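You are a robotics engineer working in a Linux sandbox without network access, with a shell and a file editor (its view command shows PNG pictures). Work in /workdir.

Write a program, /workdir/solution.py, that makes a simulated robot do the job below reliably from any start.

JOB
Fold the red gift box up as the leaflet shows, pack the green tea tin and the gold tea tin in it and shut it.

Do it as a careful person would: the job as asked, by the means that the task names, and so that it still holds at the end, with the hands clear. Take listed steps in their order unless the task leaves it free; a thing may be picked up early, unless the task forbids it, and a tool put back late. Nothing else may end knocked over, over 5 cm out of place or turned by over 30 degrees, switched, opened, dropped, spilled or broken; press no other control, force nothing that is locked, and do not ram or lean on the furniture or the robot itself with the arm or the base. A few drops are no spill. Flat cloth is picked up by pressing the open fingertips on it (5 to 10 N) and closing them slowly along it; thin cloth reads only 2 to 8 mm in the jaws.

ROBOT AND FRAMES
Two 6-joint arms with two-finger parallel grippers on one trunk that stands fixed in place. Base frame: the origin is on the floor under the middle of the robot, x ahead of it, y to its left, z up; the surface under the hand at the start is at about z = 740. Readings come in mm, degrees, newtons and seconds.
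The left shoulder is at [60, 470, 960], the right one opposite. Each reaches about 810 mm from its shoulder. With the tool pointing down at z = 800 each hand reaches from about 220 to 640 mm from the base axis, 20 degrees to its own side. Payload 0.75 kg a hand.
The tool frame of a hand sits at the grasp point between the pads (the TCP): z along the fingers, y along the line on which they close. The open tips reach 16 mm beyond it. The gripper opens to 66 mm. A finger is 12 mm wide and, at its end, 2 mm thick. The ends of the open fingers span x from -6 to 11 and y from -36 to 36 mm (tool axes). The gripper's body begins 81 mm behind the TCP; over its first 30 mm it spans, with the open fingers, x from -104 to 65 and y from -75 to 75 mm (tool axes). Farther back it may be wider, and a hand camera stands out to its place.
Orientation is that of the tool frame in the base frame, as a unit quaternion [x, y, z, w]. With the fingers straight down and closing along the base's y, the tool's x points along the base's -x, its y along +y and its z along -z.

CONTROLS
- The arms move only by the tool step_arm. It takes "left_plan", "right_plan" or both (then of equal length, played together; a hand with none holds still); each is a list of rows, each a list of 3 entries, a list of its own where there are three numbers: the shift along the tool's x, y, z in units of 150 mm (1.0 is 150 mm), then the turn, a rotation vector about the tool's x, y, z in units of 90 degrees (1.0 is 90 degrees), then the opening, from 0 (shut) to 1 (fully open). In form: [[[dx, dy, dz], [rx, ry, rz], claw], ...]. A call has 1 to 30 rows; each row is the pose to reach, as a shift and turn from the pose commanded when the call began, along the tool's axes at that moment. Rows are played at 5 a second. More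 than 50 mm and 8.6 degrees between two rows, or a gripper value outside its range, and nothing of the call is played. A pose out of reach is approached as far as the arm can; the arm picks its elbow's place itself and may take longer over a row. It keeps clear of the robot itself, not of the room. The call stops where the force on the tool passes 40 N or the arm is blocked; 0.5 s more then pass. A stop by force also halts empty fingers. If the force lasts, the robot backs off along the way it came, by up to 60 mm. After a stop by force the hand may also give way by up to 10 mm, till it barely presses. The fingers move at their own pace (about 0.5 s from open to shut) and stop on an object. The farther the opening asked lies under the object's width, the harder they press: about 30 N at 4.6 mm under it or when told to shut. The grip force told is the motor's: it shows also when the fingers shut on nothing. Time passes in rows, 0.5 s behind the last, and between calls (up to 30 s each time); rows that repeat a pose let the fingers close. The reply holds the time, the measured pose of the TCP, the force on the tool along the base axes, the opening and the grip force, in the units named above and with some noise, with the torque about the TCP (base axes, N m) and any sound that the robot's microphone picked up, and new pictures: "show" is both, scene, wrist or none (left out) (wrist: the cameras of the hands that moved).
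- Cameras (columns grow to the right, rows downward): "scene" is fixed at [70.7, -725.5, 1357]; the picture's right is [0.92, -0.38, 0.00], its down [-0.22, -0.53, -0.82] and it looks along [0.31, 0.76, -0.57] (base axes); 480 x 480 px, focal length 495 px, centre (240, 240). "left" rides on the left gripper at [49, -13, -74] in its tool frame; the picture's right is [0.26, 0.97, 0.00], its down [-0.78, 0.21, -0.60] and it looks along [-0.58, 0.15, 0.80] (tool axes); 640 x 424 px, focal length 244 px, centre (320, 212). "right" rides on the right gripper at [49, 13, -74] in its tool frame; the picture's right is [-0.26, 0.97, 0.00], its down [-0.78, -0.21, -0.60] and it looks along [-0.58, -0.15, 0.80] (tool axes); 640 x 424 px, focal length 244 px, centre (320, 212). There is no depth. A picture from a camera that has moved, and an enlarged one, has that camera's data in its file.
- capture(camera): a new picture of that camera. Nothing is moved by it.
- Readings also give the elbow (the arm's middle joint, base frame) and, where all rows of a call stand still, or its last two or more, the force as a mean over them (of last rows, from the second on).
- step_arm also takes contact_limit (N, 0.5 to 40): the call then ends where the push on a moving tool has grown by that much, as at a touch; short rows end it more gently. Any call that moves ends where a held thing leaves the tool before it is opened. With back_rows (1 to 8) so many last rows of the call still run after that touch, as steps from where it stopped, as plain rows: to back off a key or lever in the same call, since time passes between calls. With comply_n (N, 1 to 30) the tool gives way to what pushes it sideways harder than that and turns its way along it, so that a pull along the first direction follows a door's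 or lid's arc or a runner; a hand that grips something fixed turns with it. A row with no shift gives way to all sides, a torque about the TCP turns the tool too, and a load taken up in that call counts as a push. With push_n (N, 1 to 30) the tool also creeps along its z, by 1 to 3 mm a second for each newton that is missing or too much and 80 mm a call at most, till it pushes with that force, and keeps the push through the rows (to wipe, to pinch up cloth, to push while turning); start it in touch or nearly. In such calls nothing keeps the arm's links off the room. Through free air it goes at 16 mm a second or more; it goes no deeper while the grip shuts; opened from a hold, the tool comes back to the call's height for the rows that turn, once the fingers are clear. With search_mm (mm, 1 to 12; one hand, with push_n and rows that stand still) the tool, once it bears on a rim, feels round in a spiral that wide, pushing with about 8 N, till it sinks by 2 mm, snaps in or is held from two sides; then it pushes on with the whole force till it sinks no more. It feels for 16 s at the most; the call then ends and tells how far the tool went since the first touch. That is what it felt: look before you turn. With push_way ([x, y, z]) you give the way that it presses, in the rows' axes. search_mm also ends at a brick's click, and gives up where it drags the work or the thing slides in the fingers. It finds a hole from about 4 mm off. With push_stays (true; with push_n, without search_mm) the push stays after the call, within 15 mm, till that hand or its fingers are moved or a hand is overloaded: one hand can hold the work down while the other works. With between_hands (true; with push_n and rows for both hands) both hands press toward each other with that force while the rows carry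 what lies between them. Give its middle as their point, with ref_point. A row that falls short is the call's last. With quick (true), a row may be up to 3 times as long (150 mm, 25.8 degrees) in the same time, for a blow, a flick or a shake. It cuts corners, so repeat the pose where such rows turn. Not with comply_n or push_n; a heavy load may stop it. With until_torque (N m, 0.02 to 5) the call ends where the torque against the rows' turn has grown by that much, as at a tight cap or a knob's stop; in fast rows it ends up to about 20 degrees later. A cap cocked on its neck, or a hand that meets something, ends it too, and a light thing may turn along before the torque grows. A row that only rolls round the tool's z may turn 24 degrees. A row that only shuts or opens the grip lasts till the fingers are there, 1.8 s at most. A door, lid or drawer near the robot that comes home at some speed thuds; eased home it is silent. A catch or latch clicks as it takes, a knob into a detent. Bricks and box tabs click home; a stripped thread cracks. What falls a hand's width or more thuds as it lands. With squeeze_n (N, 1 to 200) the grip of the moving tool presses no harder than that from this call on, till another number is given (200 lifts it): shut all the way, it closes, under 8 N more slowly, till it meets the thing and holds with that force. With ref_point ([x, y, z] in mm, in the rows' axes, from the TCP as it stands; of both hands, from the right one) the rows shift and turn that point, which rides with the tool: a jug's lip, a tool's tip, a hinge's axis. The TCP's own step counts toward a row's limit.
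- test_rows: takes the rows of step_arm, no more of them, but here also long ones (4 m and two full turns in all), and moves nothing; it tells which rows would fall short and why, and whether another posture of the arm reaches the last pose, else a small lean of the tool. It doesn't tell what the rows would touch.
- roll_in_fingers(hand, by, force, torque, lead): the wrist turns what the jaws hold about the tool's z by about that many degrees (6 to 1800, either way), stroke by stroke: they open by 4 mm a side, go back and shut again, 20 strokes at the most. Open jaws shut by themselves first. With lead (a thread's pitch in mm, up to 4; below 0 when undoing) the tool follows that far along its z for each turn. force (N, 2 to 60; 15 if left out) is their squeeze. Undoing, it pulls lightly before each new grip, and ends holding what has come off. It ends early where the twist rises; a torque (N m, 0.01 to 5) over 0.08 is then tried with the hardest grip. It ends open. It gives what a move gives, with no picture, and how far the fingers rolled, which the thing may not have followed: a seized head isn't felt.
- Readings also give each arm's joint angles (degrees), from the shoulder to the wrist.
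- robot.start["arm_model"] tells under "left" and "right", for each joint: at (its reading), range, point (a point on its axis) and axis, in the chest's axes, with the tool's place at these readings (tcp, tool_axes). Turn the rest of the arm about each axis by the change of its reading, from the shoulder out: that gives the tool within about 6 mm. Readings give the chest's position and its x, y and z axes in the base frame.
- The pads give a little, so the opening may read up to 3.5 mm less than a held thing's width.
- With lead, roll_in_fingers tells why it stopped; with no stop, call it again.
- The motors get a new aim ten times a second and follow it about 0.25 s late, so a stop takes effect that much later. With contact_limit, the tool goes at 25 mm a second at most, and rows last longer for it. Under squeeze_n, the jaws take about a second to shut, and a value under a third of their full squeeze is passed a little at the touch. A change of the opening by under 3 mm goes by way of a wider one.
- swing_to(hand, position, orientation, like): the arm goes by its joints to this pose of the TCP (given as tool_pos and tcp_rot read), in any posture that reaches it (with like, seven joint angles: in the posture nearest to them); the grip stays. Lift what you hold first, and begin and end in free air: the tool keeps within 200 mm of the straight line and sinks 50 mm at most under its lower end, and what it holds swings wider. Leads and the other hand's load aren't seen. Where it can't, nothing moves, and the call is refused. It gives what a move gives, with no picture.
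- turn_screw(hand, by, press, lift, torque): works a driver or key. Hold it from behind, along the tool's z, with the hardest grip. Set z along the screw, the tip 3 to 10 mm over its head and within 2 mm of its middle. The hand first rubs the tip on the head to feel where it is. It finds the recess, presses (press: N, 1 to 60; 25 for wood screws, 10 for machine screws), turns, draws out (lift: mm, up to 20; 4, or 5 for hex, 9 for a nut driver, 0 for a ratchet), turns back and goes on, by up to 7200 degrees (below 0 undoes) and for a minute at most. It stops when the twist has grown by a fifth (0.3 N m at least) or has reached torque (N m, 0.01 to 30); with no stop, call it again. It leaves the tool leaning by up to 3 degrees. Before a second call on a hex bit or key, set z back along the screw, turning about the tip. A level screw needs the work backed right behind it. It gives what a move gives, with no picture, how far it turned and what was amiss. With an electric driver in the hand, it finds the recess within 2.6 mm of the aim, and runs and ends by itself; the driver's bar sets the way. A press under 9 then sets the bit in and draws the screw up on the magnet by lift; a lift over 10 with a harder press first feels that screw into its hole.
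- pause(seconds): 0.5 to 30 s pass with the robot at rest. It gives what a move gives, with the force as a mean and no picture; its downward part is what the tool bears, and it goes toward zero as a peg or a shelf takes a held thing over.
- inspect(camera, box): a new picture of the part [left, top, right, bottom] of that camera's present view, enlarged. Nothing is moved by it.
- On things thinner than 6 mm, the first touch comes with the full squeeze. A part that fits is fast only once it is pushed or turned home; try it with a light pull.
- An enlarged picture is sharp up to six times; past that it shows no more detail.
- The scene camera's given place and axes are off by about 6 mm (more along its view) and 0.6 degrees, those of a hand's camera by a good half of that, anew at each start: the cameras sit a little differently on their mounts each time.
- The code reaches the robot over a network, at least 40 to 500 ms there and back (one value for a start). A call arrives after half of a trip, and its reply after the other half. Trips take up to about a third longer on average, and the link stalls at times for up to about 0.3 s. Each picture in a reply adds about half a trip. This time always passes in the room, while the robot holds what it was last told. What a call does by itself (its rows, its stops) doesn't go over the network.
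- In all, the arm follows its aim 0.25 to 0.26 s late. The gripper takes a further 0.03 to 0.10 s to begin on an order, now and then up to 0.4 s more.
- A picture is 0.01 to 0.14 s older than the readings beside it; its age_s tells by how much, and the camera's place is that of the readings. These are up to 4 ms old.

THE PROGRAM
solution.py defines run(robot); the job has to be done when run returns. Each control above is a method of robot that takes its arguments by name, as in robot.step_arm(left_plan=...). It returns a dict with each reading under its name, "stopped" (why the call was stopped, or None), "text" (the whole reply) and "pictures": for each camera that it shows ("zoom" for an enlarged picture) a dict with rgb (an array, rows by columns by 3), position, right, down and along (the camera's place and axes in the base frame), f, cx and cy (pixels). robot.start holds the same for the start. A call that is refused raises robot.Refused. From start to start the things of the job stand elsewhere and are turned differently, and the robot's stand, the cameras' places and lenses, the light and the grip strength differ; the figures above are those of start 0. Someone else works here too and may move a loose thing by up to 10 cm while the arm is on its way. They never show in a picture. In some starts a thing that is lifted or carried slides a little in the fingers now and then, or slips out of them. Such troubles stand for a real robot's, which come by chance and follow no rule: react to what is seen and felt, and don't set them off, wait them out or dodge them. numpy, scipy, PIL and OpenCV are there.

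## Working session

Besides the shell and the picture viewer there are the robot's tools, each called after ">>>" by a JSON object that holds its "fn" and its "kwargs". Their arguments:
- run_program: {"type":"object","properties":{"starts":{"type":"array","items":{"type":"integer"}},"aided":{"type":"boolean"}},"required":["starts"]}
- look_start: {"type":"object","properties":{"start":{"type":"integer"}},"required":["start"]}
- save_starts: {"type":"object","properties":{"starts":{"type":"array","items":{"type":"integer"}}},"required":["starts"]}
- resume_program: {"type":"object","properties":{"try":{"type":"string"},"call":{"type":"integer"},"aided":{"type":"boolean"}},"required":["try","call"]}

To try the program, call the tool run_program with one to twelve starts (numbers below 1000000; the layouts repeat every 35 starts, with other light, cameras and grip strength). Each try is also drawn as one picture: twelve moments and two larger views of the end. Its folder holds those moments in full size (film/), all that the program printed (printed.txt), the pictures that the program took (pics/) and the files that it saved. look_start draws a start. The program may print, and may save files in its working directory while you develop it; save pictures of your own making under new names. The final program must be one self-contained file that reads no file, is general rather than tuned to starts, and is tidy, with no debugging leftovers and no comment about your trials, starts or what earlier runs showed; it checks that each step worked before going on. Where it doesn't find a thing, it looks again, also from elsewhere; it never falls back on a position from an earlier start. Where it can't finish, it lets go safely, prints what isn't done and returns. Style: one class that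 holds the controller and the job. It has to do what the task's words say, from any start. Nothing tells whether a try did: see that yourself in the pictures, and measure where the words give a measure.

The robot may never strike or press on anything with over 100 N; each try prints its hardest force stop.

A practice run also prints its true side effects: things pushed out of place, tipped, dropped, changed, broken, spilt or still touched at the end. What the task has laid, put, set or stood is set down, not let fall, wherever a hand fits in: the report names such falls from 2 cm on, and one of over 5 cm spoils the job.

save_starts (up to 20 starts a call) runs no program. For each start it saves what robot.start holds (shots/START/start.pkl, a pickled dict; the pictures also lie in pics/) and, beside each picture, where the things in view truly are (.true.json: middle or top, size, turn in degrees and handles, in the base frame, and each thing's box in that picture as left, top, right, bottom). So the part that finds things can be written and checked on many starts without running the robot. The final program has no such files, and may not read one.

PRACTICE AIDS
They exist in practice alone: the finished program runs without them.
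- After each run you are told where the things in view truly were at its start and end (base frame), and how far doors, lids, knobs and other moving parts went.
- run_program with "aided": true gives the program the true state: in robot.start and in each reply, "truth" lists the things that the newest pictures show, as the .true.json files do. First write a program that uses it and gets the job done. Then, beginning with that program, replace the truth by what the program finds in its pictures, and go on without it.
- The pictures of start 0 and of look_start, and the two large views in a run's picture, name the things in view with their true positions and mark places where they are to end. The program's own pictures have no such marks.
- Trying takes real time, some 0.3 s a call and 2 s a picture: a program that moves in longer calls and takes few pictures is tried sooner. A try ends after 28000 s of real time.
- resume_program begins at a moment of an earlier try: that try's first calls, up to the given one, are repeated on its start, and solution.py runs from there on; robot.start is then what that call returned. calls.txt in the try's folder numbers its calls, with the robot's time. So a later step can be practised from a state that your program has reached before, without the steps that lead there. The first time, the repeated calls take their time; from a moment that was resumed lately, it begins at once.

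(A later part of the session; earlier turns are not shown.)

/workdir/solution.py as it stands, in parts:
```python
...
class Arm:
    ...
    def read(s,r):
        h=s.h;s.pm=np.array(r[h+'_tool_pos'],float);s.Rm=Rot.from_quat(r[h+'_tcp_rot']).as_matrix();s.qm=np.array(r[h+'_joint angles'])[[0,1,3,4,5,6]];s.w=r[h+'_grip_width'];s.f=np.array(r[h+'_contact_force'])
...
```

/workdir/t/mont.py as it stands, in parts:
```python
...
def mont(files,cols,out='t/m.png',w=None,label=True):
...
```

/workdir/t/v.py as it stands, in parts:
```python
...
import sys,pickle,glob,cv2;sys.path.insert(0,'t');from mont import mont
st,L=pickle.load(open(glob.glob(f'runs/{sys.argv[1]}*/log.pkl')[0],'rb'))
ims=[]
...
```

```bash
cd /workdir; mkdir -p src; cat > src/a_head.py <<'E'
"""Folds a die-cut gift box, packs two tea tins in it and shuts it.

Lengths are in mm, angles in degrees, forces in N. The box frame has its origin on the table
under the middle of the box's floor, x toward a side wall and y toward the lid.
"""
from types import SimpleNamespace

import cv2
import numpy as np
from scipy.spatial.transform import Rotation

HANDS = ("left", "right")
SIDE_OF = {"left": 1, "right": -1}
TABLE = 740.0
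UP = np.array([0.0, 0.0, 1.0])

# The hand, in tool axes; the right one is the mirror image of the left one.
OPENING = 66.0
TIP = np.array([3.6, 0.0, 16.0])
CAMERA_AT = np.array([48.6, -13.0, -73.8])
CAMERA_AXES = np.array([[0.2562, -0.7758, -0.5766], [0.9666, 0.2054, 0.1530], [-0.0003, -0.5965, 0.8026]])
FINGER_EDGES = [((9.5, 8.0, 7.5), (8.4, 0.4, 15.6)), ((8.4, 0.0, 16.0), (-1.2, 0.0, 16.0)),
                ((-1.2, 0.0, 16.0), (-4.2, 0.0, -4.0))]
JOINT_STIFFNESS = np.array([1.5, 4.2, 4.0, 0.25, 0.7, 0.2])  # N m per degree


def mirror_x(outline):
    return [(-x, y) for x, y in outline[::-1]]


def mirror_y(outline):
    return [(x, -y) for x, y in outline[::-1]]


def both_halves(outline):
    return outline + mirror_x(outline)


# The flat blank. Each panel: its parent, a point on its crease, the crease's axis, its outline.
CARD = 2.8
SIDE = [(86.5, -78.2), (139.7, -78.2), (139.7, 78.2), (86.5, 78.2)]
EAR = [(89.5, 78.2), (138.1, 78.2), (138.1, 119.3), (127, 138), (89.5, 138)]
WING = [(82.2, 140), (96, 146), (111.3, 163), (126.6, 190), (126.6, 265), (82.2, 281)]
PANELS = {
    "floor": (None, None, None, both_halves([(86.5, -81.6), (86.5, 81.6)])),
    "side+": ("floor", (86.5, 0), (0, -1), SIDE),
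    "side-": ("floor", (-86.5, 0), (0, 1), mirror_x(SIDE)),
    "front ear+": ("side+", (0, -78.2), (-1, 0), mirror_y(EAR)),
    "front ear-": ("side-", (0, -78.2), (-1, 0), mirror_x(mirror_y(EAR))),
    "back ear+": ("side+", (0, 78.2), (1, 0), EAR),
    "back ear-": ("side-", (0, 78.2), (1, 0), mirror_x(EAR)),
    "front": ("floor", (0, -81.6), (-1, 0), both_halves([(87, -134.7), (87, -81.6)])),
    "top": ("front", (0, -134.7), (-1, 0), both_halves([(84, -141.4), (84, -134.7)])),
    "inner": ("top", (0, -141.4), (-1, 0), both_halves(
        [(31, -193.3), (33, -196.3), (63, -196.3), (65, -193.3), (82.8, -193.3), (82.8, -141.4)])),
    "back": ("floor", (0, 81.6), (1, 0), both_halves([(86.5, 81.6), (86.5, 134.7)])),
    "lid": ("back", (0, 134.7), (1, 0), both_halves([(82.2, 134.7), (82.2, 287.7)])),
    "wing+": ("lid", (82.2, 0), (0, -1), WING),
    "wing-": ("lid", (-82.2, 0), (0, 1), mirror_x(WING)),
    "flap": ("lid", (0, 287.7), (1, 0), both_halves([(76.7, 287.7), (65.7, 332.7)])),
}
NAMES = list(PANELS)
CREASES = NAMES[1:]

# Places in the estimated state: per arm six joint offsets and its camera's shift and turn,
# the scene camera's shift and turn, the box's x, y and yaw, and the angles of the creases.
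SLOT = {"left": slice(0, 12), "right": slice(12, 24), "scene": slice(24, 30), "box": slice(30, 33)}
SLOT.update({name: 33 + k for k, name in enumerate(CREASES)})
STATE_SIZE = 33 + len(CREASES)


class Failure(Exception):
    """A step of the job could not be done."""


def vec(*values):
    return np.array(values, float)


def norm(v):
    return float(np.linalg.norm(v))


def unit(v):
    return np.asarray(v, float) / norm(v)


def turn(degrees):
    """Rotation matrix of a rotation vector in degrees."""
    return Rotation.from_rotvec(np.radians(degrees)).as_matrix()


def turn_of(matrix):
    return np.degrees(Rotation.from_matrix(matrix).as_rotvec())


def wrap(degrees):
    return (degrees + 180) % 360 - 180


def heading(v):
    return float(np.degrees(np.arctan2(v[1], v[0])))


def attitude(azimuth, tilt=0.0, roll=0.0):
    """Tool axes with the fingers leaning by tilt toward azimuth; at roll 0 the camera is underneath."""
    return turn(azimuth * UP) @ turn([0, -tilt, 0]) @ np.diag([-1.0, 1, -1]) @ turn(-roll * UP)


def project(camera, points):
    """Pixels and depths of points."""
    local = (points - camera.at) @ camera.axes
    return camera.centre + camera.f * local[..., :2] / np.maximum(local[..., 2:], 1), local[..., 2]


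def sample(image, pixels):
    pixels = np.clip(np.atleast_3d(pixels.T).T, -9, 9000).astype(np.float32)
    return cv2.remap(image, pixels[..., 0], pixels[..., 1], cv2.INTER_LINEAR,
                     borderMode=cv2.BORDER_CONSTANT, borderValue=np.nan)


class GiftBoxJob:
    """The controller of both arms, the estimate of the scene, and the steps of the job."""

    def __init__(self, robot):
        self.robot = robot
        self.arms = {hand: self.make_arm(hand, robot.start) for hand in HANDS}
        self.state = np.zeros(STATE_SIZE)
        per_arm = [1.2, 1, 1, 4, 1.5, 3, 4, 4, 4, 0.4, 0.4, 0.4]
        self.covariance = np.diag(np.square(per_arm * 2 + [6, 6, 6, 0.5, 0.5, 0.5] + [50, 50, 10] + [0.2] * 14))
        self.note(robot.start)
        for arm in self.arms.values():
            arm.commanded = arm.read_pose
            arm.q = arm.read_q.copy()
        self.outline = self.outline_samples()
E
cat > src/b_arm.py <<'E'

    # ------------------------------------------------------------------ arms

    @staticmethod
    def make_arm(hand, start):
        model, moving = start["arm_model"][hand], [0, 1, 3, 4, 5, 6]
        chest, axes = np.array(start["chest position"]), np.array(start["chest axes"], float).T
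        joint_axes = np.array(model["axis"])[moving] @ axes.T
        return SimpleNamespace(
            hand=hand, moving=moving, at=np.array(model["at"])[moving], range=np.array(model["range"])[moving],
            points=np.array(model["point"])[moving] @ axes.T + chest,
            axes=joint_axes / np.linalg.norm(joint_axes, axis=1)[:, None],
            tcp=axes @ model["tcp"] + chest,
            tool=Rotation.from_matrix(axes @ np.array(model["tool_axes"]).T).as_matrix(),
            sense=np.zeros(6), grip=1.0, push=np.zeros(3), in_step=True)

    @staticmethod
    def forward(arm, q):
        """The tool's position and axes, the Jacobian (per radian) and a point on each joint."""
        turns = turn(arm.axes * (q - arm.at)[:, None])
        axes, shift, lines, points = np.eye(3), np.zeros(3), np.zeros((6, 3)), np.zeros((6, 3))
        for j in range(6):
            lines[j], points[j] = axes @ arm.axes[j], axes @ arm.points[j] + shift
            axes = axes @ turns[j]
            shift = points[j] - axes @ arm.points[j]
        at = axes @ arm.tcp + shift
        return at, axes @ arm.tool, np.vstack([np.cross(lines, at - points).T, lines.T]), points

    def inverse(self, arm, at, axes, q):
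        """Joint angles near q for a pose, and by how much they miss it."""
        q = np.array(q, float)
        for _ in range(25):
            got, got_axes, jacobian, _ = self.forward(arm, q)
            miss = np.r_[at - got, 200 * np.radians(turn_of(axes @ got_axes.T))]
            if norm(miss) < 0.05:
                break
            jacobian[3:] *= 200
            step = np.degrees(np.linalg.solve(jacobian.T @ jacobian + 9 * np.eye(6), jacobian.T @ miss))
            q += step * min(1, 20 / (np.abs(step).max() + 1e-9))
        return q, norm(miss)

    def note(self, reply):
        for hand, arm in self.arms.items():
            if hand + "_tool_pos" in reply:
                arm.read_pose = (vec(*reply[hand + "_tool_pos"]),
                                 Rotation.from_quat(reply[hand + "_tcp_rot"]).as_matrix())
                angles = np.array(reply[hand + "_joint angles"])[arm.moving]
                arm.read_q = np.clip(self.inverse(arm, *arm.read_pose, angles)[0], angles - 0.15, angles + 0.15)
                arm.width = reply[hand + "_grip_width"]

    def offsets(self, hand):
        return self.state[SLOT[hand]][:6]

    def pose(self, hand):
        """Where the tool truly is."""
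        return self.forward(self.arms[hand], self.arms[hand].read_q + self.offsets(hand))[:2]

    def aim(self, hand):
        """Where the tool was last meant to be."""
        return self.forward(self.arms[hand], self.arms[hand].q + self.offsets(hand))[:2]

    def point(self, hand, ref=TIP):
        at, axes = self.pose(hand)
        return at + axes @ ref

    def lead(self, arm, q, sense, push):
        """How far the command must lead the joints to overcome their friction and to push."""
        _, _, jacobian, points = self.forward(arm, q)
        rising = vec(0.14, 0.7, 0.4, 0, 0.05, 0)
        falling = vec(-0.14, -0.1 - 0.0032 * norm((points[4] - points[1])[:2]), -0.2, 0, -0.2, 0)
        return (rising + falling + (rising - falling) * sense) / 2 + jacobian[:3].T @ push / 1000 / JOINT_STIFFNESS

    def line(self, hand, to=None, axes=None, ref=TIP, grip=None, push=None, speed=30.0, start=None, rows=1):
        """Rows that take the tool's point ref straight to a place while the tool turns to axes."""
        arm = self.arms[hand]
        at0, axes0, grip0, push0 = start or (*self.aim(hand), arm.grip, arm.push)
        begin = at0 + axes0 @ ref
        way = np.zeros(3) if to is None else to - begin
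        spin = np.zeros(3) if axes is None else turn_of(axes0.T @ axes)
        more = np.zeros(3) if push is None else push - push0
        count = max(rows, int(np.ceil(max(norm(way) / speed, norm(spin) / min(7.0, 0.7 * speed)))))
        path = []
        for part in np.arange(1, count + 1) / count:
            now = axes0 @ turn(spin * part)
            path.append((begin + way * part - now @ ref, now, grip0 if grip is None else grip, push0 + more * part))
        return path

    def route(self, hand, *legs):
        """Rows through several legs, each given as the arguments of line."""
        path = []
        for leg in legs:
            path += self.line(hand, start=path[-1] if path else None, **leg)
        return path

    def go(self, hand, to=None, axes=None, free=False, **leg):
        return self.play({hand: self.line(hand, to, axes, **leg)}, free)

    def joint_path(self, hand, path, q=None):
        """Joint readings along a path of true poses, or None where the arm cannot follow it."""
        arm, offsets, joints = self.arms[hand], self.offsets(hand), []
        q = arm.q if q is None else q
        for at, axes, *_ in path:
            q, miss = self.inverse(arm, at, axes, q + offsets)
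            q -= offsets
            if miss > 1 or q[2] < 27 or np.any(q < arm.range[:, 0] + 2) or np.any(q > arm.range[:, 1] - 2):
                return None
            joints.append(q)
        return joints

    def play(self, paths, free=False):
        """Plays paths of true poses. After a free one, the readings correct the tracked command."""
        count, commands = max(len(path) for path in paths.values()), {}
        plans = {hand: self.joint_path(hand, path) for hand, path in paths.items()}
        for hand, joints in plans.items():
            if joints is None:
                raise Failure(f"the {hand} arm does not reach")
        for hand, path in paths.items():
            arm, commands[hand] = self.arms[hand], []
            for q, (_, _, grip, push) in zip(plans[hand], path):
                arm.sense = np.clip(arm.sense + (q - arm.q) / 0.12, -1, 1)
                arm.q, arm.grip, arm.push = q, grip, push
                commands[hand].append((*self.forward(arm, q + self.lead(arm, q, arm.sense, push))[:2], grip))
            commands[hand] += commands[hand][-1:] * (count - len(path))
        done = self.send(commands)
        for hand in paths:
            arm = self.arms[hand]
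            if not done:
                arm.q, arm.push, arm.commanded, arm.in_step = arm.read_q.copy(), np.zeros(3), arm.read_pose, False
            elif free:
                at, axes = self.forward(arm, arm.read_q + self.lead(arm, arm.read_q, arm.sense, arm.push))[:2]
                gain, (old_at, old_axes) = 0.3 if arm.in_step else 1.0, arm.commanded
                arm.commanded = (old_at + gain * (at - old_at), old_axes @ turn(gain * turn_of(old_axes.T @ axes)))
                arm.in_step = True
        return done

    def send(self, commands):
        """Cuts commanded poses into rows and calls; tells whether all were played."""
        rows, last = {hand: [] for hand in commands}, {hand: self.arms[hand].commanded for hand in commands}
        for poses in zip(*commands.values()):
            steps = [(pose[0] - last[hand][0], turn_of(last[hand][1].T @ pose[1])) for hand, pose in zip(rows, poses)]
            parts = int(max(max(norm(shift) / 48, norm(spin) / 8.4) for shift, spin in steps)) + 1
            for hand, pose, (shift, spin) in zip(rows, poses, steps):
                at, axes = last[hand]
                rows[hand] += [(at + shift * k / parts, axes @ turn(spin * k / parts), pose[2])
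                               for k in range(1, parts + 1)]
                last[hand] = pose[:2]
        while any(rows.values()):
            count, plans = 30, {}
            for hand, left_over in rows.items():
                axes = self.arms[hand].commanded[1]
                turned = [norm(turn_of(axes.T @ row[1])) > 160 for row in left_over]
                count = min(count, turned.index(True) if any(turned) else len(turned))
            for hand in rows:
                (at, axes), batch, rows[hand] = self.arms[hand].commanded, rows[hand][:count], rows[hand][count:]
                plans[hand + "_plan"] = [[(axes.T @ (to - at) / 150).tolist(), (turn_of(axes.T @ now) / 90).tolist(),
                                          float(grip)] for to, now, grip in batch]
                self.arms[hand].commanded = batch[-1][:2]
            reply = self.robot.step_arm(**plans)
            self.note(reply)
            if reply["stopped"] or "out of reach" in reply["text"]:
                return False
        return True
E
cat > src/c_see.py <<'E'

    # ------------------------------------------------------------------ seeing the box

    def box_frames(self, state=None):
        """For each panel the rotation and shift from the flat blank (z = 0 in mid card) to the base frame."""
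        state = self.state if state is None else state
        x, y, yaw = state[SLOT["box"]]
        frames = {"floor": (turn(yaw * UP), vec(x, y, TABLE + CARD / 2))}
        for name in CREASES:
            parent, pivot, axis, _ = PANELS[name]
            (axes, at), pivot, fold = frames[parent], vec(*pivot, 0), turn(state[SLOT[name]] * vec(*axis, 0))
            frames[name] = (axes @ fold, at + axes @ (pivot - fold @ pivot))
        return frames

    def on_box(self, x, y, z=0.0):
        """A point of the box frame in the base frame."""
        box = self.state[SLOT["box"]]
        return turn(box[2] * UP) @ vec(x, y, z) + vec(box[0], box[1], TABLE)

    def in_box(self, point):
        return turn(-self.state[SLOT["box"]][2] * UP) @ (point - self.on_box(0, 0))

    def along_box(self, x, y, z=0.0):
        return self.on_box(x, y, z) - self.on_box(0, 0)

    def angle(self, name):
        return self.state[SLOT[name]]

    def loosen(self, shift=0.0, yaw=0.0, **_):
        self.covariance[SLOT["box"], SLOT["box"]] += np.diag(np.square([shift, shift, yaw]))

    def expect(self, name, angle, spread):
        """Forgets what was known of a crease."""
        slot = SLOT[name]
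        self.state[slot] = angle
        self.covariance[slot, :] = self.covariance[:, slot] = 0
        self.covariance[slot, slot] = spread ** 2

    @staticmethod
    def outline_samples():
        """Points along the panels' edges, on both faces: panel numbers, places and directions."""
        rows = []
        for number, name in enumerate(NAMES):
            corners = np.array(PANELS[name][3], float)
            for a, b in zip(corners, np.roll(corners, -1, 0)):
                count = int(norm(b - a) / 4.5)
                rows += [(number, *(a + (b - a) * (k + 0.5) / count), z, *unit(b - a), 0)
                         for k in range(count) for z in (-CARD / 2, CARD / 2)]
        rows = np.array(rows)
        return SimpleNamespace(panel=rows[:, 0].astype(int), at=rows[:, 1:4], along=rows[:, 4:7])

    def outline_points(self, frames, chosen=slice(None)):
        panel = self.outline.panel[chosen]
        axes, at = (np.array([frames[name][k] for name in NAMES])[panel] for k in (0, 1))
        return (np.einsum("nij,nj->ni", axes, self.outline.at[chosen]) + at,
                np.einsum("nij,nj->ni", axes, self.outline.along[chosen]))

    def make_view(self, name, picture):
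        rgb = cv2.GaussianBlur(picture["rgb"].astype(np.float32), (0, 0), 0.7)
        bright = rgb.max(2)
        view = SimpleNamespace(name=name, picture=picture, rgb=rgb, bright=bright, slack=np.zeros(6),
                               red=(rgb[..., 0] - rgb[..., 1:].max(2)) / (bright + 12))
        if name in HANDS:
            view.q, view.width = self.arms[name].read_q.copy(), self.arms[name].width
        return view

    def take(self, name):
        reply = self.robot.capture(camera=name)
        self.note(reply)
        return self.make_view(name, reply["pictures"][name])

    def camera(self, view, state=None):
        """The camera of a view; slack is what this one picture's place differs by from the model's."""
        own, picture = (self.state if state is None else state)[SLOT[view.name]], view.picture
        if view.name in HANDS:
            tool_at, tool_axes = self.forward(self.arms[view.name], view.q + own[:6])[:2]
            flip = SIDE_OF[view.name]
            at = tool_at + tool_axes @ (CAMERA_AT * [1, flip, 1] + own[6:9])
            axes = tool_axes @ turn(own[9:]) @ (CAMERA_AXES * np.outer([1, flip, 1], [flip, 1, 1]))
        else:
            at = picture["position"] + own[:3]
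            axes = turn(own[3:]) @ np.array([picture["right"], picture["down"], picture["along"]]).T
        return SimpleNamespace(at=at + view.slack[:3], axes=turn(view.slack[3:]) @ axes, f=picture["f"],
                               centre=vec(picture["cx"], picture["cy"]) - 0.5)

    @staticmethod
    def silhouette(camera, frames, shape):
        """The box's mask at twice the picture's size."""
        mask = np.zeros((2 * shape[0], 2 * shape[1]), np.uint8)
        for name, (axes, at) in frames.items():
            for z in (-CARD / 2, 0, CARD / 2):
                corners = np.array([(x, y, z) for x, y in PANELS[name][3]]) @ axes.T + at
                depth, kept = (corners - camera.at) @ camera.axes[:, 2] - 8, []
                for k in range(len(corners)):
                    if depth[k - 1] * depth[k] < 0:
                        kept.append(corners[k] + (corners[k - 1] - corners[k]) * depth[k] / (depth[k] - depth[k - 1]))
                    if depth[k] > 0:
                        kept.append(corners[k])
                if len(kept) > 2:
                    pixels = 2 * project(camera, np.array(kept))[0] + 0.5
                    cv2.fillPoly(mask, [np.round(8 * pixels).astype(np.int32)], 1, shift=3)
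        return mask

    def match_outline(self, view, camera, frames, reach):
        """Samples on the box's silhouette, the edges found near them in the picture, and their normals."""
        points, along = self.outline_points(frames)
        pixels, depth = project(camera, points)
        tangent = project(camera, points + along)[0] - pixels
        normal = tangent[:, ::-1] * [1, -1] / (np.linalg.norm(tangent, axis=1)[:, None] + 1e-9)
        size = np.array(view.red.shape[::-1])
        mask = self.silhouette(camera, frames, view.red.shape)

        def covered(distance):
            spot = np.clip(np.round(2 * (pixels + normal * distance) + 0.5).astype(int), 0, 2 * size - 1)
            return mask[spot[:, 1], spot[:, 0]] > 0

        ahead, behind = (covered(s) | covered(2.5 * s) | covered(4 * s) for s in (1, -1))
        seen = (depth > 20) & np.all((pixels > 3) & (pixels < size - 4), axis=1)
        chosen = np.flatnonzero(seen & ((~ahead & covered(-1)) | (~behind & covered(1))))
        normal[ahead] *= -1
        if not len(chosen):
            return chosen, np.zeros((0, 2)), np.zeros((0, 2))
        steps = np.arange(-reach - 3, reach + 3.01, 0.5)
        ray = pixels[chosen, None] + normal[chosen, None] * steps[:, None]
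        red, bright = sample(view.red, ray), sample(view.bright, ray)
        level = 0.45 * (red[:, :-10] + red[:, 10:])
        edge = ((red[:, :-10] > 0.36) & (red[:, 10:] < 0.25) & (bright[:, 10:] > 0.55 * bright[:, :-10])
                & (red[:, 4:-6] >= level) & (red[:, 5:-5] < level))
        found = edge.any(1)
        rows, k = np.flatnonzero(found), np.where(edge, np.abs(steps[5:-5]), 1e9).argmin(1)[found]
        before, after = red[rows, k + 4], red[rows, k + 5]
        distance = steps[k + 4] + 0.5 * (before - level[rows, k]) / (before - after)
        chosen = chosen[found]
        return chosen, pixels[chosen] + normal[chosen] * distance[:, None], normal[chosen]

    def linearise(self, view, state, frames, reach):
        """Pixel misses of a view and their derivatives by the state and by the view's slack."""
        camera = self.camera(view, state)
        chosen, edges, normal = self.match_outline(view, camera, frames, reach)
        points = self.outline_points(frames, chosen)[0]
        pixels, depth = project(camera, points)
        local = np.c_[normal * camera.f, -np.sum(normal * (pixels - camera.centre), 1)] / depth[:, None]
        by_point = local @ camera.axes.T
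        by_camera = -np.c_[by_point, np.radians(np.cross(points - camera.at, by_point))]
        by_state = np.zeros((len(chosen), STATE_SIZE))
        for slot in range(STATE_SIZE)[SLOT[view.name]]:
            moved = self.camera(view, state + 0.01 * (np.arange(STATE_SIZE) == slot))
            by_state[:, slot] = by_camera @ np.r_[moved.at - camera.at, turn_of(moved.axes @ camera.axes.T)] / 0.01
        by_state[:, SLOT["box"]] = np.c_[by_point[:, :2],
                                         np.radians(np.cross(points - frames["floor"][1], by_point)[:, 2])]
        for number, name in enumerate(NAMES):
            own = self.outline.panel[chosen] == number
            while name != "floor" and own.any():
                (parent, pivot, axis, _), (axes, at) = PANELS[name], frames[name]
                lever = np.cross(points[own] - axes @ vec(*pivot, 0) - at, by_point[own])
                by_state[own, SLOT[name]] = np.radians(lever @ axes @ vec(*axis, 0))
                name = parent
        return np.sum((pixels - edges) * normal, 1), by_state, by_camera

    def fit(self, views, reaches=(16, 12, 8, 5, 3, 3), guess=None):
        """Refines the state by the box's outline in some views; gives state, covariance and matches."""
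        state = (self.state if guess is None else guess).copy()
        size = STATE_SIZE + 6 * len(views)
        prior = np.zeros((size, size))
        prior[:STATE_SIZE, :STATE_SIZE] = np.linalg.inv(self.covariance)
        slack = [[1.2] * 3 + [0.25] * 3 if view.name in HANDS else [0.3] * 3 + [0.02] * 3 for view in views]
        prior[STATE_SIZE:, STATE_SIZE:] = np.diag(np.ravel(slack) ** -2.0)
        for view in views:
            view.slack = np.zeros(6)
        for reach in reaches:
            frames, misses, slopes = self.box_frames(state), [], []
            for k, view in enumerate(views):
                miss, by_state, by_slack = self.linearise(view, state, frames, reach)
                slope = np.zeros((len(miss), size))
                slope[:, :STATE_SIZE], slope[:, STATE_SIZE + 6 * k:STATE_SIZE + 6 * k + 6] = by_state, by_slack
                view.matches = int(np.sum(np.abs(miss) < 1.5))
                misses.append(miss)
                slopes.append(slope)
            miss, slope, step = np.concatenate(misses), np.vstack(slopes), np.zeros(size)
            strayed = np.concatenate([state - self.state] + [view.slack for view in views])
            for _ in range(4):
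                weight = 1 / (1 + ((miss + slope @ step) / (reach / 3)) ** 2) / (1 + reach / 3) ** 2
                information = prior + slope.T @ (slope * weight[:, None])
                step = -np.linalg.solve(information, prior @ strayed + slope.T @ (weight * miss))
            state += step[:STATE_SIZE]
            for k, view in enumerate(views):
                view.slack = view.slack + step[STATE_SIZE + 6 * k:][:6]
        return state, np.linalg.inv(information)[:STATE_SIZE, :STATE_SIZE], sum(view.matches for view in views)

    def agreement(self, views, state):
        """How many more red pixels than other ones the box covers; the dark robot does not count."""
        frames, score = self.box_frames(state), 0
        for view in views:
            mask = self.silhouette(self.camera(view, state), frames, view.red.shape)[::2, ::2] > 0
            score += np.sum(view.red[mask] > 0.3) - np.sum((view.red[mask] < 0.2) & (view.bright[mask] > 70))
        return score

    def update(self, views, tries=1, reaches=(16, 12, 8, 5, 3, 3)):
        """Takes views into the estimate, from the best of several first guesses."""
        random, best = np.random.default_rng(0), None
        for k in range(tries):
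            guess = random.multivariate_normal(self.state, self.covariance) if k else self.state
            state, covariance, matches = self.fit(views, reaches, guess)
            score = self.agreement(views, state) if tries > 1 else 0
            if best is None or score > best[0]:
                best = (score, state, covariance, matches, [(view.slack, view.matches) for view in views])
        _, self.state, self.covariance, matches, per_view = best
        for view, (slack, count) in zip(views, per_view):
            view.slack, view.matches = slack, count
        return matches

    def calibrate_mount(self, view):
        """Finds how a hand's camera sits, from the edges of the open fingers' tips."""
        slots = np.arange(STATE_SIZE)[SLOT[view.name]][6:]
        at, axes = self.forward(self.arms[view.name], view.q + self.offsets(view.name))[:2]
        points, along = [], []
        for side in (1, -1):
            for a, b in np.array(FINGER_EDGES):
                for part in np.linspace(0.2, 0.8, 8):
                    points.append(at + axes @ ((a + part * (b - a) + [0, view.width / 2, 0]) * [1, side, 1]))
                    along.append(axes @ (unit(b - a) * [1, side, 1]) * side)
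        points, along, light = np.array(points), np.array(along), np.log(view.bright + 10)

        def seen_with(mount):
            state = self.state.copy()
            state[slots] = mount
            return project(self.camera(view, state), points)[0], project(self.camera(view, state), points + along)[0]

        mount = self.state[slots].copy()
        pixels, ahead = seen_with(mount)
        normal = (ahead - pixels)[:, ::-1] * [1, -1] / np.linalg.norm(ahead - pixels, axis=1)[:, None]
        shifts = np.mgrid[-36:37, -36:37].reshape(2, -1).T
        edges = np.zeros_like(pixels)
        for half in (slice(0, 24), slice(24, 48)):
            spots = pixels[half] + shifts[:, None]
            contrast = sample(light, spots + 2.5 * normal[half]) - sample(light, spots - 2.5 * normal[half])
            edges[half] = spots[np.nansum(np.minimum(contrast, 0.7), 1).argmax()]
        steps = np.arange(-5, 5.01, 0.25)
        rise = np.diff(sample(view.bright, edges[:, None] + normal[:, None] * steps[:, None]))
        rise = np.maximum(rise - 0.5 * rise.max(1, keepdims=True), 0) + 1e-9
        edges += normal * (rise @ (steps[1:] - 0.125) / rise.sum(1))[:, None]
        prior = np.linalg.inv(self.covariance[np.ix_(slots, slots)])
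        for scale in (10, 3, 1, 1):
            misses = np.array([np.sum((seen_with(mount + 0.01 * nudge)[0] - edges) * normal, 1)
                               for nudge in np.eye(7, 6, -1)])
            miss, slope = misses[0], (misses[1:] - misses[0]).T / 0.01
            weight = 0.25 / (1 + (miss / scale) ** 2)
            information = prior + slope.T @ (slope * weight[:, None])
            mount -= np.linalg.solve(information, prior @ (mount - self.state[slots]) + slope.T @ (weight * miss))
        if np.mean(np.abs(miss) < 1.2) < 0.75:
            return False
        self.state[slots], self.covariance[np.ix_(slots, slots)] = mount, np.linalg.inv(information)
        return True

    def find_blank(self, views):
        """A first place for the flat blank: the one that best covers what is red on the table."""
        cell, total, weight = 6.0, 0, 0
        xs, ys = np.meshgrid(np.arange(60, 860, cell), np.arange(-620, 620, cell))
        for view in views:
            pixels, depth = project(self.camera(view), np.stack([xs, ys, 0 * xs + TABLE], -1))
            red, bright = sample(view.red, pixels), sample(view.bright, pixels)
            known = (depth > 0) & ((red > 0.3) | (bright > 70)) * (1.0 if view.name == "scene" else 0.3)
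            total, weight = total + known * np.where(red > 0.3, 1.0, -1.0), weight + known
        evidence, best = np.pad(total / np.maximum(weight, 1), 60).astype(np.float32), (-1e9,)
        for yaw in range(0, 360, 3):
            shape = np.zeros((121, 121), np.float32)
            for *_, corners in PANELS.values():
                spots = np.array(corners) @ turn(yaw * UP)[:2, :2].T / cell + 60
                cv2.fillPoly(shape, [np.round(spots * 8).astype(np.int32)], 1, shift=3)
            shape = 1.7 * shape - 0.7 * cv2.dilate(shape, np.ones((7, 7)))
            _, score, _, (column, row) = cv2.minMaxLoc(cv2.matchTemplate(evidence, shape, cv2.TM_CCORR))
            best = max(best, (score, xs[row, column], ys[row, column], yaw))
        self.state[SLOT["box"]] = best[1:]
        return best[0] * cell ** 2
E
sed -i 's/known = (depth > 0) & ((red > 0.3) | (bright > 70)) \*/known = ((depth > 0) \& ((red > 0.3) | (bright > 70))) */' src/c_see.py
cat > t/dev.py <<'E'

# ---- development aids
import pickle, base64, zlib, time
np.set_printoptions(precision=1, suppress=True, linewidth=200)
NAME={'right side':'side+','left side':'side-','right front ear':'front ear+','left front ear':'front ear-','right back ear':'back ear+','left back ear':'back ear-','front wall':'front','wall top':'top','inner wall':'inner','back wall':'back','lid':'lid','right lid wing':'wing+','left lid wing':'wing-','lid flap':'flap'}
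SHORT={n:''.join(w[0] for w in n.split())+n[-1] if n[-1] in '+-' else n for n in CREASES}
def truth_of(r):
    T={x['name'].replace('red gift box ',''):x for x in r.get('truth') or []};b=T.get('red gift box')
    return (b['centre'][:2]+[b['yaw'],b['tilt']] if b else None),{NAME[k]:v['now'] for k,v in T.items() if k in NAME},T
class Spy:
    def __init__(s,robot,n=0):
        s.r=robot;s.start=robot.start;s.n=n;s.log=[];s.Refused=robot.Refused;s.job=None;s.out=open('out.txt','w');s.snaps={}
    def p(s,*a): print(f'[{s.n}]',*a,file=s.out,flush=True)
    def __getattr__(s,name):
        def f(**k):
            r=getattr(s.r,name)(**k);s.n+=1;s.last=r
            for c,p in r.get('pictures',{}).items(): s.log.append((s.n,c,p,r.get('truth'),{h:(a.read_q.copy(),a.width) for h,a in s.job.arms.items()} if s.job else None))
            for l in r['text'].split('\n'):
                if name=='step_arm' and not l.startswith(('left_','right_','chest','clock','left joints','right joints','truth')): s.p('  >',l[:220])
            if r.get('truth') and r.get('pictures'):
                b,a,_=truth_of(r);s.p('   T',b,' '.join(f'{SHORT[n]}={a[n]:.0f}' for n in CREASES if n in a and abs(a[n])>.6))
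            return r
        return f
    def snap(s,tag=''):
        s.snaps[s.n]=pickle.dumps({k:v for k,v in s.job.__dict__.items() if k not in('robot','outline')});s.p('SNAP',tag)
    def close(s): pickle.dump((s.start,s.log,s.snaps),open('log.pkl','wb'))
def est(j): j.robot.p('   E',j.state[SLOT['box']],' '.join(f'{SHORT[n]}={j.angle(n):.0f}' for n in CREASES if abs(j.angle(n))>.6))
def where(j,h,ref=TIP,tag=''):
    at,ax=j.aim(h);j.robot.p(tag,h,'box',j.in_box(j.point(h,ref)),'aim',j.in_box(at+ax@ref),'q',j.arms[h].read_q.round(0),'w',j.arms[h].width)
def begin(robot):
    spy=Spy(robot,RESUME[0] if RESUME else 0);j=GiftBoxJob.__new__(GiftBoxJob)
    if RESUME: j.__dict__.update(pickle.loads(zlib.decompress(base64.b64decode(RESUME[1]))));j.robot=spy;j.outline=j.outline_samples()
    else: j.__init__(spy)
    spy.job=j;return j
def run(robot):
    j=begin(robot)
    try: experiment(j)
    except Exception:
        import traceback;j.robot.p(traceback.format_exc()[-900:])
    j.robot.snap('end');j.robot.close()
E
cat > t/build.py <<'E'
# build.py EXPERIMENT [RUN CALL]
import sys,glob,pickle,base64,zlib
src=''.join(open(f).read() for f in sorted(glob.glob('src/[a-y]_*.py')))
res=None
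if len(sys.argv)>2:
    snaps=pickle.load(open(glob.glob(f'runs/{sys.argv[2]}*/log.pkl')[0],'rb'))[2];n=int(sys.argv[3]) if len(sys.argv)>3 else max(snaps)
    res=(n,base64.b64encode(zlib.compress(snaps[n])).decode());print('resume',glob.glob(f'runs/{sys.argv[2]}*')[0],n)
open('solution.py','w').write(src+open('t/dev.py').read()+f'RESUME={res!r}\n'+open(f't/{sys.argv[1]}.py').read())
E
cat > t/lib.py <<'E'
import glob,sys,json
for f in sorted(glob.glob('src/[a-y]_*.py')): pass
exec(''.join(open(f).read() for f in sorted(glob.glob('src/[a-y]_*.py')))+open('t/dev.py').read())
sys.path.insert(0,'t');from mont import mont
def offline(s):
    st=pickle.load(open(f'shots/{s}/start.pkl','rb')) if isinstance(s,int) else s
    return GiftBoxJob(SimpleNamespace(start=st,p=print))
def overlay(j,view,state=None):
    im=np.ascontiguousarray(view.picture['rgb']).copy();cam=j.camera(view,state);P,d=project(cam,j.outline_points(j.box_frames(state))[0])
    for p in P[d>10][::2]:
        if abs(p).max()<2000: cv2.circle(im,(int(round(p[0])),int(round(p[1]))),0,(0,255,255),-1)
    return im
E
cat > t/a.py <<'E'
exec(open('t/lib.py').read());poses=pickle.load(open('t/poses.pkl','rb'))
for s in range(0,35,2):
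    t0=time.process_time();j=offline(s);V=[j.make_view(n,p) for n,p in j.robot.start['pictures'].items()];V.sort(key=lambda v:v.name!='scene')
    ok=[j.calibrate_mount(v) for v in V[1:]];sc=j.find_blank(V);b0=j.state[SLOT['box']]-poses[s];j.update(V[:1]);b1=j.state[SLOT['box']]-poses[s]
    print(s,ok,j.state[6:9],j.state[18:21],int(sc),wrap(b0),wrap(b1),V[0].matches,round(time.process_time()-t0,1))
E
python3 t/a.py
```

```text
0 [False, False] [0. 0. 0.] [0. 0. 0.] 144314 [ 3. -1.  1.] [-2.4  0.2  0.2] 507 0.9
2 [False, False] [0. 0. 0.] [0. 0. 0.] 108172 [19.  6. -1.] [ 7.9  0.7 -0. ] 345 1.1
4 [False, False] [0. 0. 0.] [0. 0. 0.] 134286 [ 3. -7.  0.] [-1.9  9.5 -0.1] 449 1.0
6 [False, False] [0. 0. 0.] [0. 0. 0.] 140438 [-5.  1.  0.] [-2.5 -2.4 -0.6] 435 1.0
8 [False, False] [0. 0. 0.] [0. 0. 0.] 126850 [ -3. -10.  -1.] [-3.6 -5.7 -0.5] 482 0.9
10 [False, False] [0. 0. 0.] [0. 0. 0.] 134075 [ 3. -1. -1.] [ 3.1 -7.3  0.2] 340 0.9
12 [False, False] [0. 0. 0.] [0. 0. 0.] 133706 [-6. 10.  1.] [-8.9  2.3 -0.1] 553 0.8
14 [False, False] [0. 0. 0.] [0. 0. 0.] 137891 [-10.  -2.   0.] [-2.   0.  -0.3] 440 1.1
16 [False, False] [0. 0. 0.] [0. 0. 0.] 131305 [-12.   2.   1.] [-8.5  3.3  0.1] 485 1.1
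18 [False, False] [0. 0. 0.] [0. 0. 0.] 133212 [-8. 14.  0.] [-12.1  12.8   0.6] 404 1.1
20 [False, False] [0. 0. 0.] [0. 0. 0.] 112382 [  9. -23.   2.] [14.2  1.1 -0.5] 329 1.0
22 [False, False] [0. 0. 0.] [0. 0. 0.] 127930 [  1. -24.   1.] [ 2.5 -5.6  0.1] 401 0.6
24 [False, False] [0. 0. 0.] [0. 0. 0.] 110236 [-2.  7. -1.] [-1.3 -7.3  0. ] 565 0.8
26 [False, False] [0. 0. 0.] [0. 0. 0.] 136413 [ 1. -3.  0.] [-4.   1.4  0.2] 498 1.1
28 [False, False] [0. 0. 0.] [0. 0. 0.] 124859 [-3. 17. -1.] [-7.2  0.  -0.2] 518 1.1
30 [False, False] [0. 0. 0.] [0. 0. 0.] 130705 [-7.  5.  0.] [-8.9 -9.5 -0.1] 475 1.0
32 [False, False] [0. 0. 0.] [0. 0. 0.] 106936 [0. 7. 1.] [0.  0.7 0.4] 320 1.0
34 [False, False] [0. 0. 0.] [0. 0. 0.] 115089 [-2. 14.  1.] [ 6.9 -4.5 -0.3] 464 1.0
```

```bash
cd /workdir; python3 - <<'E'
s=open('src/c_see.py').read()
s=s.replace("""        for half in (slice(0, 24), slice(24, 48)):
            spots""","""        for half in (slice(0, 24), slice(24, 48)):
            normal[half] *= np.sign(np.sum(normal[half] * (pixels[half] - pixels[half].mean(0)), 1))[:, None]
            spots""").replace("[1, side, 1]) * side)","[1, side, 1]))")
s=s.replace("        if np.mean(np.abs(miss) < 1.2)","        self.dbg=miss\n        if np.mean(np.abs(miss) < 1.2)")
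open('src/c_see.py','w').write(s)
E
cat > t/a.py <<'E'
exec(open('t/lib.py').read());M={h:[] for h in HANDS};S={h:[] for h in HANDS}
for s in range(0,35):
    j=offline(s)
    for h in HANDS:
        v=j.make_view(h,j.robot.start['pictures'][h]);ok=j.calibrate_mount(v);M[h].append(j.dbg)
        if ok:S[h].append(j.state[SLOT[h]][6:])
for h in HANDS:
    print(len(S[h]),np.mean(S[h],0),np.std(S[h],0));print(np.median(M[h],0).reshape(6,8));print(np.sort(np.abs(M[h]).mean(1)).round(1))
E
python3 t/a.py
```

```text
35 [-0.3  1.1 -0.7  0.  -0.  -0. ] [3.3 2.1 3.4 0.1 0.  0.1]
[[-0.1 -0.2 -0.3 -0.3 -0.4 -0.5 -0.6 -0.6]
 [ 0.4  0.4  0.4  0.4  0.4  0.4  0.4  0.4]
 [-0.4 -0.4 -0.6 -0.7 -0.8 -1.  -1.1 -1.4]
 [ 0.8  0.5  0.3  0.1 -0.1 -0.3 -0.5 -0.7]
 [-0.  -0.  -0.1 -0.1 -0.2 -0.2 -0.1 -0.1]
 [-0.2 -0.2 -0.1 -0.   0.1  0.2  0.3  0.4]]
[0.3 0.4 0.4 0.4 0.4 0.4 0.4 0.4 0.4 0.4 0.4 0.4 0.4 0.4 0.4 0.4 0.4 0.4 0.4 0.4 0.4 0.4 0.5 0.5 0.5 0.5 0.5 0.5 0.5 0.5 0.5 0.6 0.6 0.6 0.6]
35 [ 0.5 -0.1  0.2 -0.1 -0.   0.1] [2.4 2.1 3.6 0.1 0.  0.1]
[[ 0.7  0.5  0.3 -0.1 -0.3 -0.4 -0.6 -0.9]
 [-0.  -0.  -0.  -0.  -0.1 -0.1 -0.1 -0.2]
 [-0.4 -0.3 -0.1 -0.1  0.   0.1  0.3  0.4]
 [ 0.1 -0.  -0.1 -0.3 -0.3 -0.4 -0.5 -0.6]
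 [ 0.4  0.4  0.4  0.4  0.5  0.5  0.5  0.4]
 [-0.3 -0.4 -0.6 -0.7 -0.9 -1.1 -1.1 -1.3]]
[0.3 0.3 0.3 0.3 0.3 0.4 0.4 0.4 0.4 0.4 0.4 0.4 0.4 0.4 0.4 0.4 0.4 0.4 0.4 0.4 0.4 0.4 0.5 0.5 0.5 0.5 0.5 0.5 0.5 0.5 0.5 0.5 0.5 0.5 0.6]
```

```bash
cd /workdir; sed -i '/self.dbg=miss/d' src/c_see.py
cat > t/w.py <<'E'
# w.py RUN COLS WIDTH [12l 13s | l | all]
import sys,pickle,glob,cv2;sys.path.insert(0,'t');from mont import mont
L=pickle.load(open(glob.glob(f'runs/{sys.argv[1]}*/log.pkl')[0],'rb'))[1];ims=[]
for n,c,p,*_ in L:
    if {f'{n}{c[0]}',str(n),'all',c[0]}&set(sys.argv[4:]):
        im=p['rgb'].copy();cv2.putText(im,f'{n}{c[0]}',(3,22),0,.8,(0,255,255),2);ims.append(im)
mont(ims,int(sys.argv[2]),w=int(sys.argv[3]) or None)
E
cat >> t/dev.py <<'E'
def survey0(j):
    V=[j.make_view(n,p) for n,p in j.robot.start['pictures'].items()];V.sort(key=lambda v:v.name!='scene')
    [j.calibrate_mount(v) for v in V[1:]];j.find_blank(V);j.update(V[:1]);est(j)
    yc=j.on_box(0,65)[1]*.5
    for k,(x,y,z,az,tilt,roll) in enumerate([(350,170,940,-45,10,0),(400,150,860,-65,35,-60),(400,140,860,-30,30,70)]):
        j.play({h:j.line(h,vec(x,s*y+yc,z),attitude(s*az,tilt,s*roll)) for h,s in SIDE_OF.items()},True)
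        for h in HANDS:
            v=j.take(h);j.update([v],8 if k==0 else 1,(40,28,18,12,8,5,3,3) if k==0 else (16,12,8,5,3,3));j.robot.p(h,v.matches,v.slack,j.offsets(h))
        est(j)
    j.robot.snap()
def zoom(j,P,size=90):
    cam=j.camera(SimpleNamespace(name='scene',picture=j.robot.scene0 if 0 else j.scene0,slack=np.zeros(6)));u=project(cam,P)[0];u=np.clip(u,size/2,480-size/2)
    j.robot.inspect(camera='scene',box=[int(u[0]-size/2),int(u[1]-size/2),int(u[0]+size/2),int(u[1]+size/2)])
def finger(side,w=66): return TIP+[0,side*w/2,0]
E
cat > t/x1.py <<'E'
def experiment(j):
    j.scene0={k:v for k,v in j.robot.start['pictures']['scene'].items() if k!='rgb'}
    survey0(j)
    A=attitude(-90,48,90);ref=finger(-np.sign(A[2,1]))
    j.play({'left':j.line('left',j.on_box(0,-210,30),A,ref),'right':j.line('right',j.on_box(0,20,30),attitude(60,35,0),grip=0)},True)
    j.update([j.take('left'),j.take('right')]);est(j)
    j.go('right',j.on_box(0,20,3),speed=10);j.go('right',push=vec(0,0,-10));where(j,'right')
    j.go('left',j.on_box(0,-205,0),ref=ref,speed=8);where(j,'left',ref);j.go('left',push=vec(0,0,-2));where(j,'left',ref)
    j.robot.snap();j.take('left')
    for y in(-197,-192,-187,-180,-170):
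        j.go('left',j.on_box(0,y,0),ref=ref,speed=3);where(j,'left',ref);j.take('left');j.robot.snap()
    zoom(j,j.on_box(0,-170,10))
E
python3 t/build.py x1
```

```text
(no output)
```

>>> {"fn": "run_program", "kwargs": {"starts": [4], "aided": true}}

```text
start 4: the program ran to its end; ended at 33 s after 28 calls; force stops 1, the hardest at 40 N; side effects: gift box is still touched; gift box inner is still touched; picture: runs/008_start4/film.png
truly, at the start (base frame, mm): red gift box middle [423.0, 35.0, 741.0], turned 180.0 degrees; green tea tin middle [471.0, 379.0, 750.0], turned 92.0 degrees; red gift box inside top [423.0, 33.0, 743.0], turned 180.0 degrees; gold tea tin middle [509.0, -359.0, 750.0], turned -59.0 degrees; red gift box right back ear middle [310.0, -73.0, 741.0], turned to 0.0 degrees (shut 90.0, open 0.0); red gift box wall top middle [423.0, 173.0, 741.0], turned to -0.0 degrees (shut 90.0, open 0.0); red gift box inner wall middle [424.0, 202.0, 741.0], turned to -0.0 degrees (shut 90.0, open 0.0); red gift box right lid wing middle [320.0, -180.0, 741.0], turned to 0.0 degrees (shut 90.0, open 0.0); red gift box front wall middle [423.0, 143.0, 741.0], turned to -0.0 degrees (shut 90.0, open 0.0); red gift box right front ear middle [310.0, 142.0, 741.0], turned to -0.0 degrees (shut 90.0, open 0.0); red gift box back wall middle [423.0, -74.0, 741.0], turned to -0.0 degrees (shut 90.0, open 0.0); red gift box lid middle [423.0, -177.0, 741.0], turned to 0.0 degrees (shut 90.0, open 0.0); red gift box right side middle [310.0, 35.0, 741.0], turned to -0.0 degrees (shut 90.0, open 0.0); red gift box left front ear middle [536.0, 142.0, 741.0], turned to -0.0 degrees (shut 90.0, open 0.0); red gift box lid flap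 middle [422.0, -275.0, 741.0], turned to 0.0 degrees (shut 90.0, open 0.0); red gift box left lid wing middle [525.0, -180.0, 741.0], turned to 0.0 degrees (shut 90.0, open 0.0)
truly, at the end (base frame, mm): red gift box middle [425.0, 20.0, 741.0], turned -180.0 degrees; green tea tin middle [471.0, 379.0, 750.0], turned 92.0 degrees; red gift box inside top [425.0, 18.0, 743.0], turned -180.0 degrees; gold tea tin middle [509.0, -359.0, 750.0], turned -59.0 degrees; red gift box inner wall middle [425.0, 187.0, 742.0], turned to -0.0 degrees (shut 90.0, open 0.0); red gift box wall top middle [425.0, 158.0, 742.0], turned to 0.0 degrees (shut 90.0, open 0.0); red gift box front wall middle [425.0, 128.0, 742.0], turned to 0.0 degrees (shut 90.0, open 0.0); red gift box back wall middle [426.0, -89.0, 741.0], turned to 0.0 degrees (shut 90.0, open 0.0); red gift box right side middle [312.0, 19.0, 742.0], turned to 0.0 degrees (shut 90.0, open 0.0); red gift box left side middle [538.0, 20.0, 742.0], turned to 0.0 degrees (shut 90.0, open 0.0); red gift box left front ear middle [538.0, 127.0, 742.0], turned to 0.0 degrees (shut 90.0, open 0.0); red gift box right front ear middle [312.0, 127.0, 742.0], turned to 0.1 degrees (shut 90.0, open 0.0); red gift box left back ear middle [539.0, -88.0, 742.0], turned to 0.0 degrees (shut 90.0, open 0.0); red gift box lid middle [426.0, -192.0, 741.0], turned to -0.0 degrees (shut 90.0, open 0.0); red gift box left lid wing middle [528.0, -195.0, 742.0], turned to 0.0 degrees (shut 90.0, open 0.0); red gift box lid flap middle [426.0, -290.0, 742.0], turned to 0.0 degrees (shut 90.0, open 0.0)
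truly, parts that move: red gift box right back ear turns from 90 (shut) to 0 (open) degrees: 0 at the start, 0 to 0 on the way, 0 at the end; red gift box wall top turns from 90 (shut) to 0 (open) degrees: -0 at the start, -0 to -0 on the way, 0 at the end; red gift box inner wall turns from 90 (shut) to 0 (open) degrees: -0 at the start, -0 to -0 on the way, -0 at the end; red gift box right lid wing turns from 90 (shut) to 0 (open) degrees: 0 at the start, 0 to 0 on the way, 0 at the end; red gift box front wall turns from 90 (shut) to 0 (open) degrees: -0 at the start, -0 to 0.1 on the way, 0 at the end; red gift box right front ear turns from 90 (shut) to 0 (open) degrees: -0 at the start, -0 to 0.1 on the way, 0.1 at the end; red gift box back wall turns from 90 (shut) to 0 (open) degrees: -0 at the start, -0 to -0 on the way, 0 at the end; red gift box lid turns from 90 (shut) to 0 (open) degrees: 0 at the start, 0 to 0 on the way, -0 at the end
```

```bash
cd /workdir; cat > t/o.sh <<'E'
d=$(ls -d runs/* | tail -1); echo $d; cat $d/out.txt | tail -${1:-60}; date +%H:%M
E
sh t/o.sh; tail -2 runs/008*/calls.txt
```

```text
runs/008_start4
[0]    E [421.1  44.5 179.9] 
[2]    T [423.0, 35.0, 180.0, 0] 
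[2] left 321 [-0.1  0.3 -0.1 -0.  -0.   0. ] [-0.7 -0.6  0.3  1.6 -0.6  1.4]
[3]    T [423.0, 35.0, 180.0, 0] 
[3] right 325 [ 0.1  0.   0.1 -0.   0.   0. ] [ 0.   0.  -0.2 -0.2  0.5 -3.3]
[3]    E [422.8  36.2 179.7] 
[5]    T [423.0, 35.0, 180.0, 0] 
[5] left 226 [-0.   0.4 -0.5 -0.1 -0.   0.1] [-0.8 -0.6  0.7  2.3 -1.1  0.7]
[6]    T [423.0, 35.0, 180.0, 0] 
[6] right 218 [-0.2  0.4 -0.3  0.1 -0.  -0.1] [-0.1  0.1 -0.2  0.1  0.6 -3.6]
[6]    E [423.8  35.  179.6] 
[8]    T [423.0, 35.0, 180.0, 0] 
[8] left 142 [ 0.1 -0.5 -0.2 -0.   0.1  0. ] [-0.8 -0.6  0.6  2.4 -1.1  0.6]
[9]    T [423.0, 35.0, 180.0, 0] 
[9] right 156 [ 0.2  0.4 -0.1  0.   0.   0. ] [-0.   0.1 -0.2  0.1  0.6 -3.4]
[9]    E [423.4  35.3 179.6] 
[9] SNAP 
[11]    T [423.0, 35.0, 180.0, 0] 
[12]    T [423.0, 35.0, 180.0, 0] 
[12]    E [424.8  33.5 179.4] 
[14]  right box [-1.6 17.8  6.4] aim [ 0. 20.  3.] q [ 52.  47.  84.  18.  15. -21.] w 0.0
[15]  left box [   1.  -203.6    2. ] aim [   0. -205.    0.] q [ 15.  37. 112.  72.  50. -48.] w 65.6
[16]  left box [   0.9 -203.8    1.7] aim [   0. -205.    0.] q [ 15.  37. 112.  72.  50. -48.] w 65.3
[16] SNAP 
[17]    T [424.0, 36.0, 180.0, 0] 
[18]  left box [   0.9 -203.8    1.4] aim [   0. -197.    0.] q [ 15.  37. 112.  72.  49. -47.] w 65.2
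[19]    T [424.0, 36.0, 180.0, 0] 
[19] SNAP 
[20]  left box [   0.4 -203.4    1.6] aim [   0. -192.    0.] q [ 15.  37. 112.  72.  49. -46.] w 65.1
[21]    T [424.0, 36.0, 180.0, 0] 
[21] SNAP 
[22]   > stops so far: 1, the hardest at 40 N
[22]   > stopped in row 2 (left hand): the force on the tool passed its limit at 40 N (the readings are from after the stop); the commanded pose is now the measured one
[22]  left box [  -2.1 -199.7    1.9] aim [  -2.1 -199.7    1.9] q [ 16.  37. 111.  73.  49. -47.] w 65.6
[23]    T [424.0, 36.0, 180.0, 0] 
[23] SNAP 
[24]   > stops so far: 1, the hardest at 40 N
[24]  left box [  -5.5 -190.3    2.1] aim [   0. -180.    0.] q [ 17.  37. 111.  75.  47. -45.] w 65.5
[25]    T [425.0, 32.0, 180.0, 0] 
[25] SNAP 
[26]   > stops so far: 1, the hardest at 40 N
[26]  left box [  -4.8 -177.4    2.4] aim [   0. -170.    0.] q [ 19.  37. 110.  75.  47. -45.] w 65.5
[27]    T [425.0, 20.0, -180.0, 0] 
[27] SNAP 
[28]    T [425.0, 20.0, -180.0, 0] 
[28] SNAP end
16:53
27 32.3 s capture
28 32.5 s inspect
```

```bash
cd /workdir; python3 t/w.py 008 2 560 17l 23l 27l 28z
```

```text
(no output)
```

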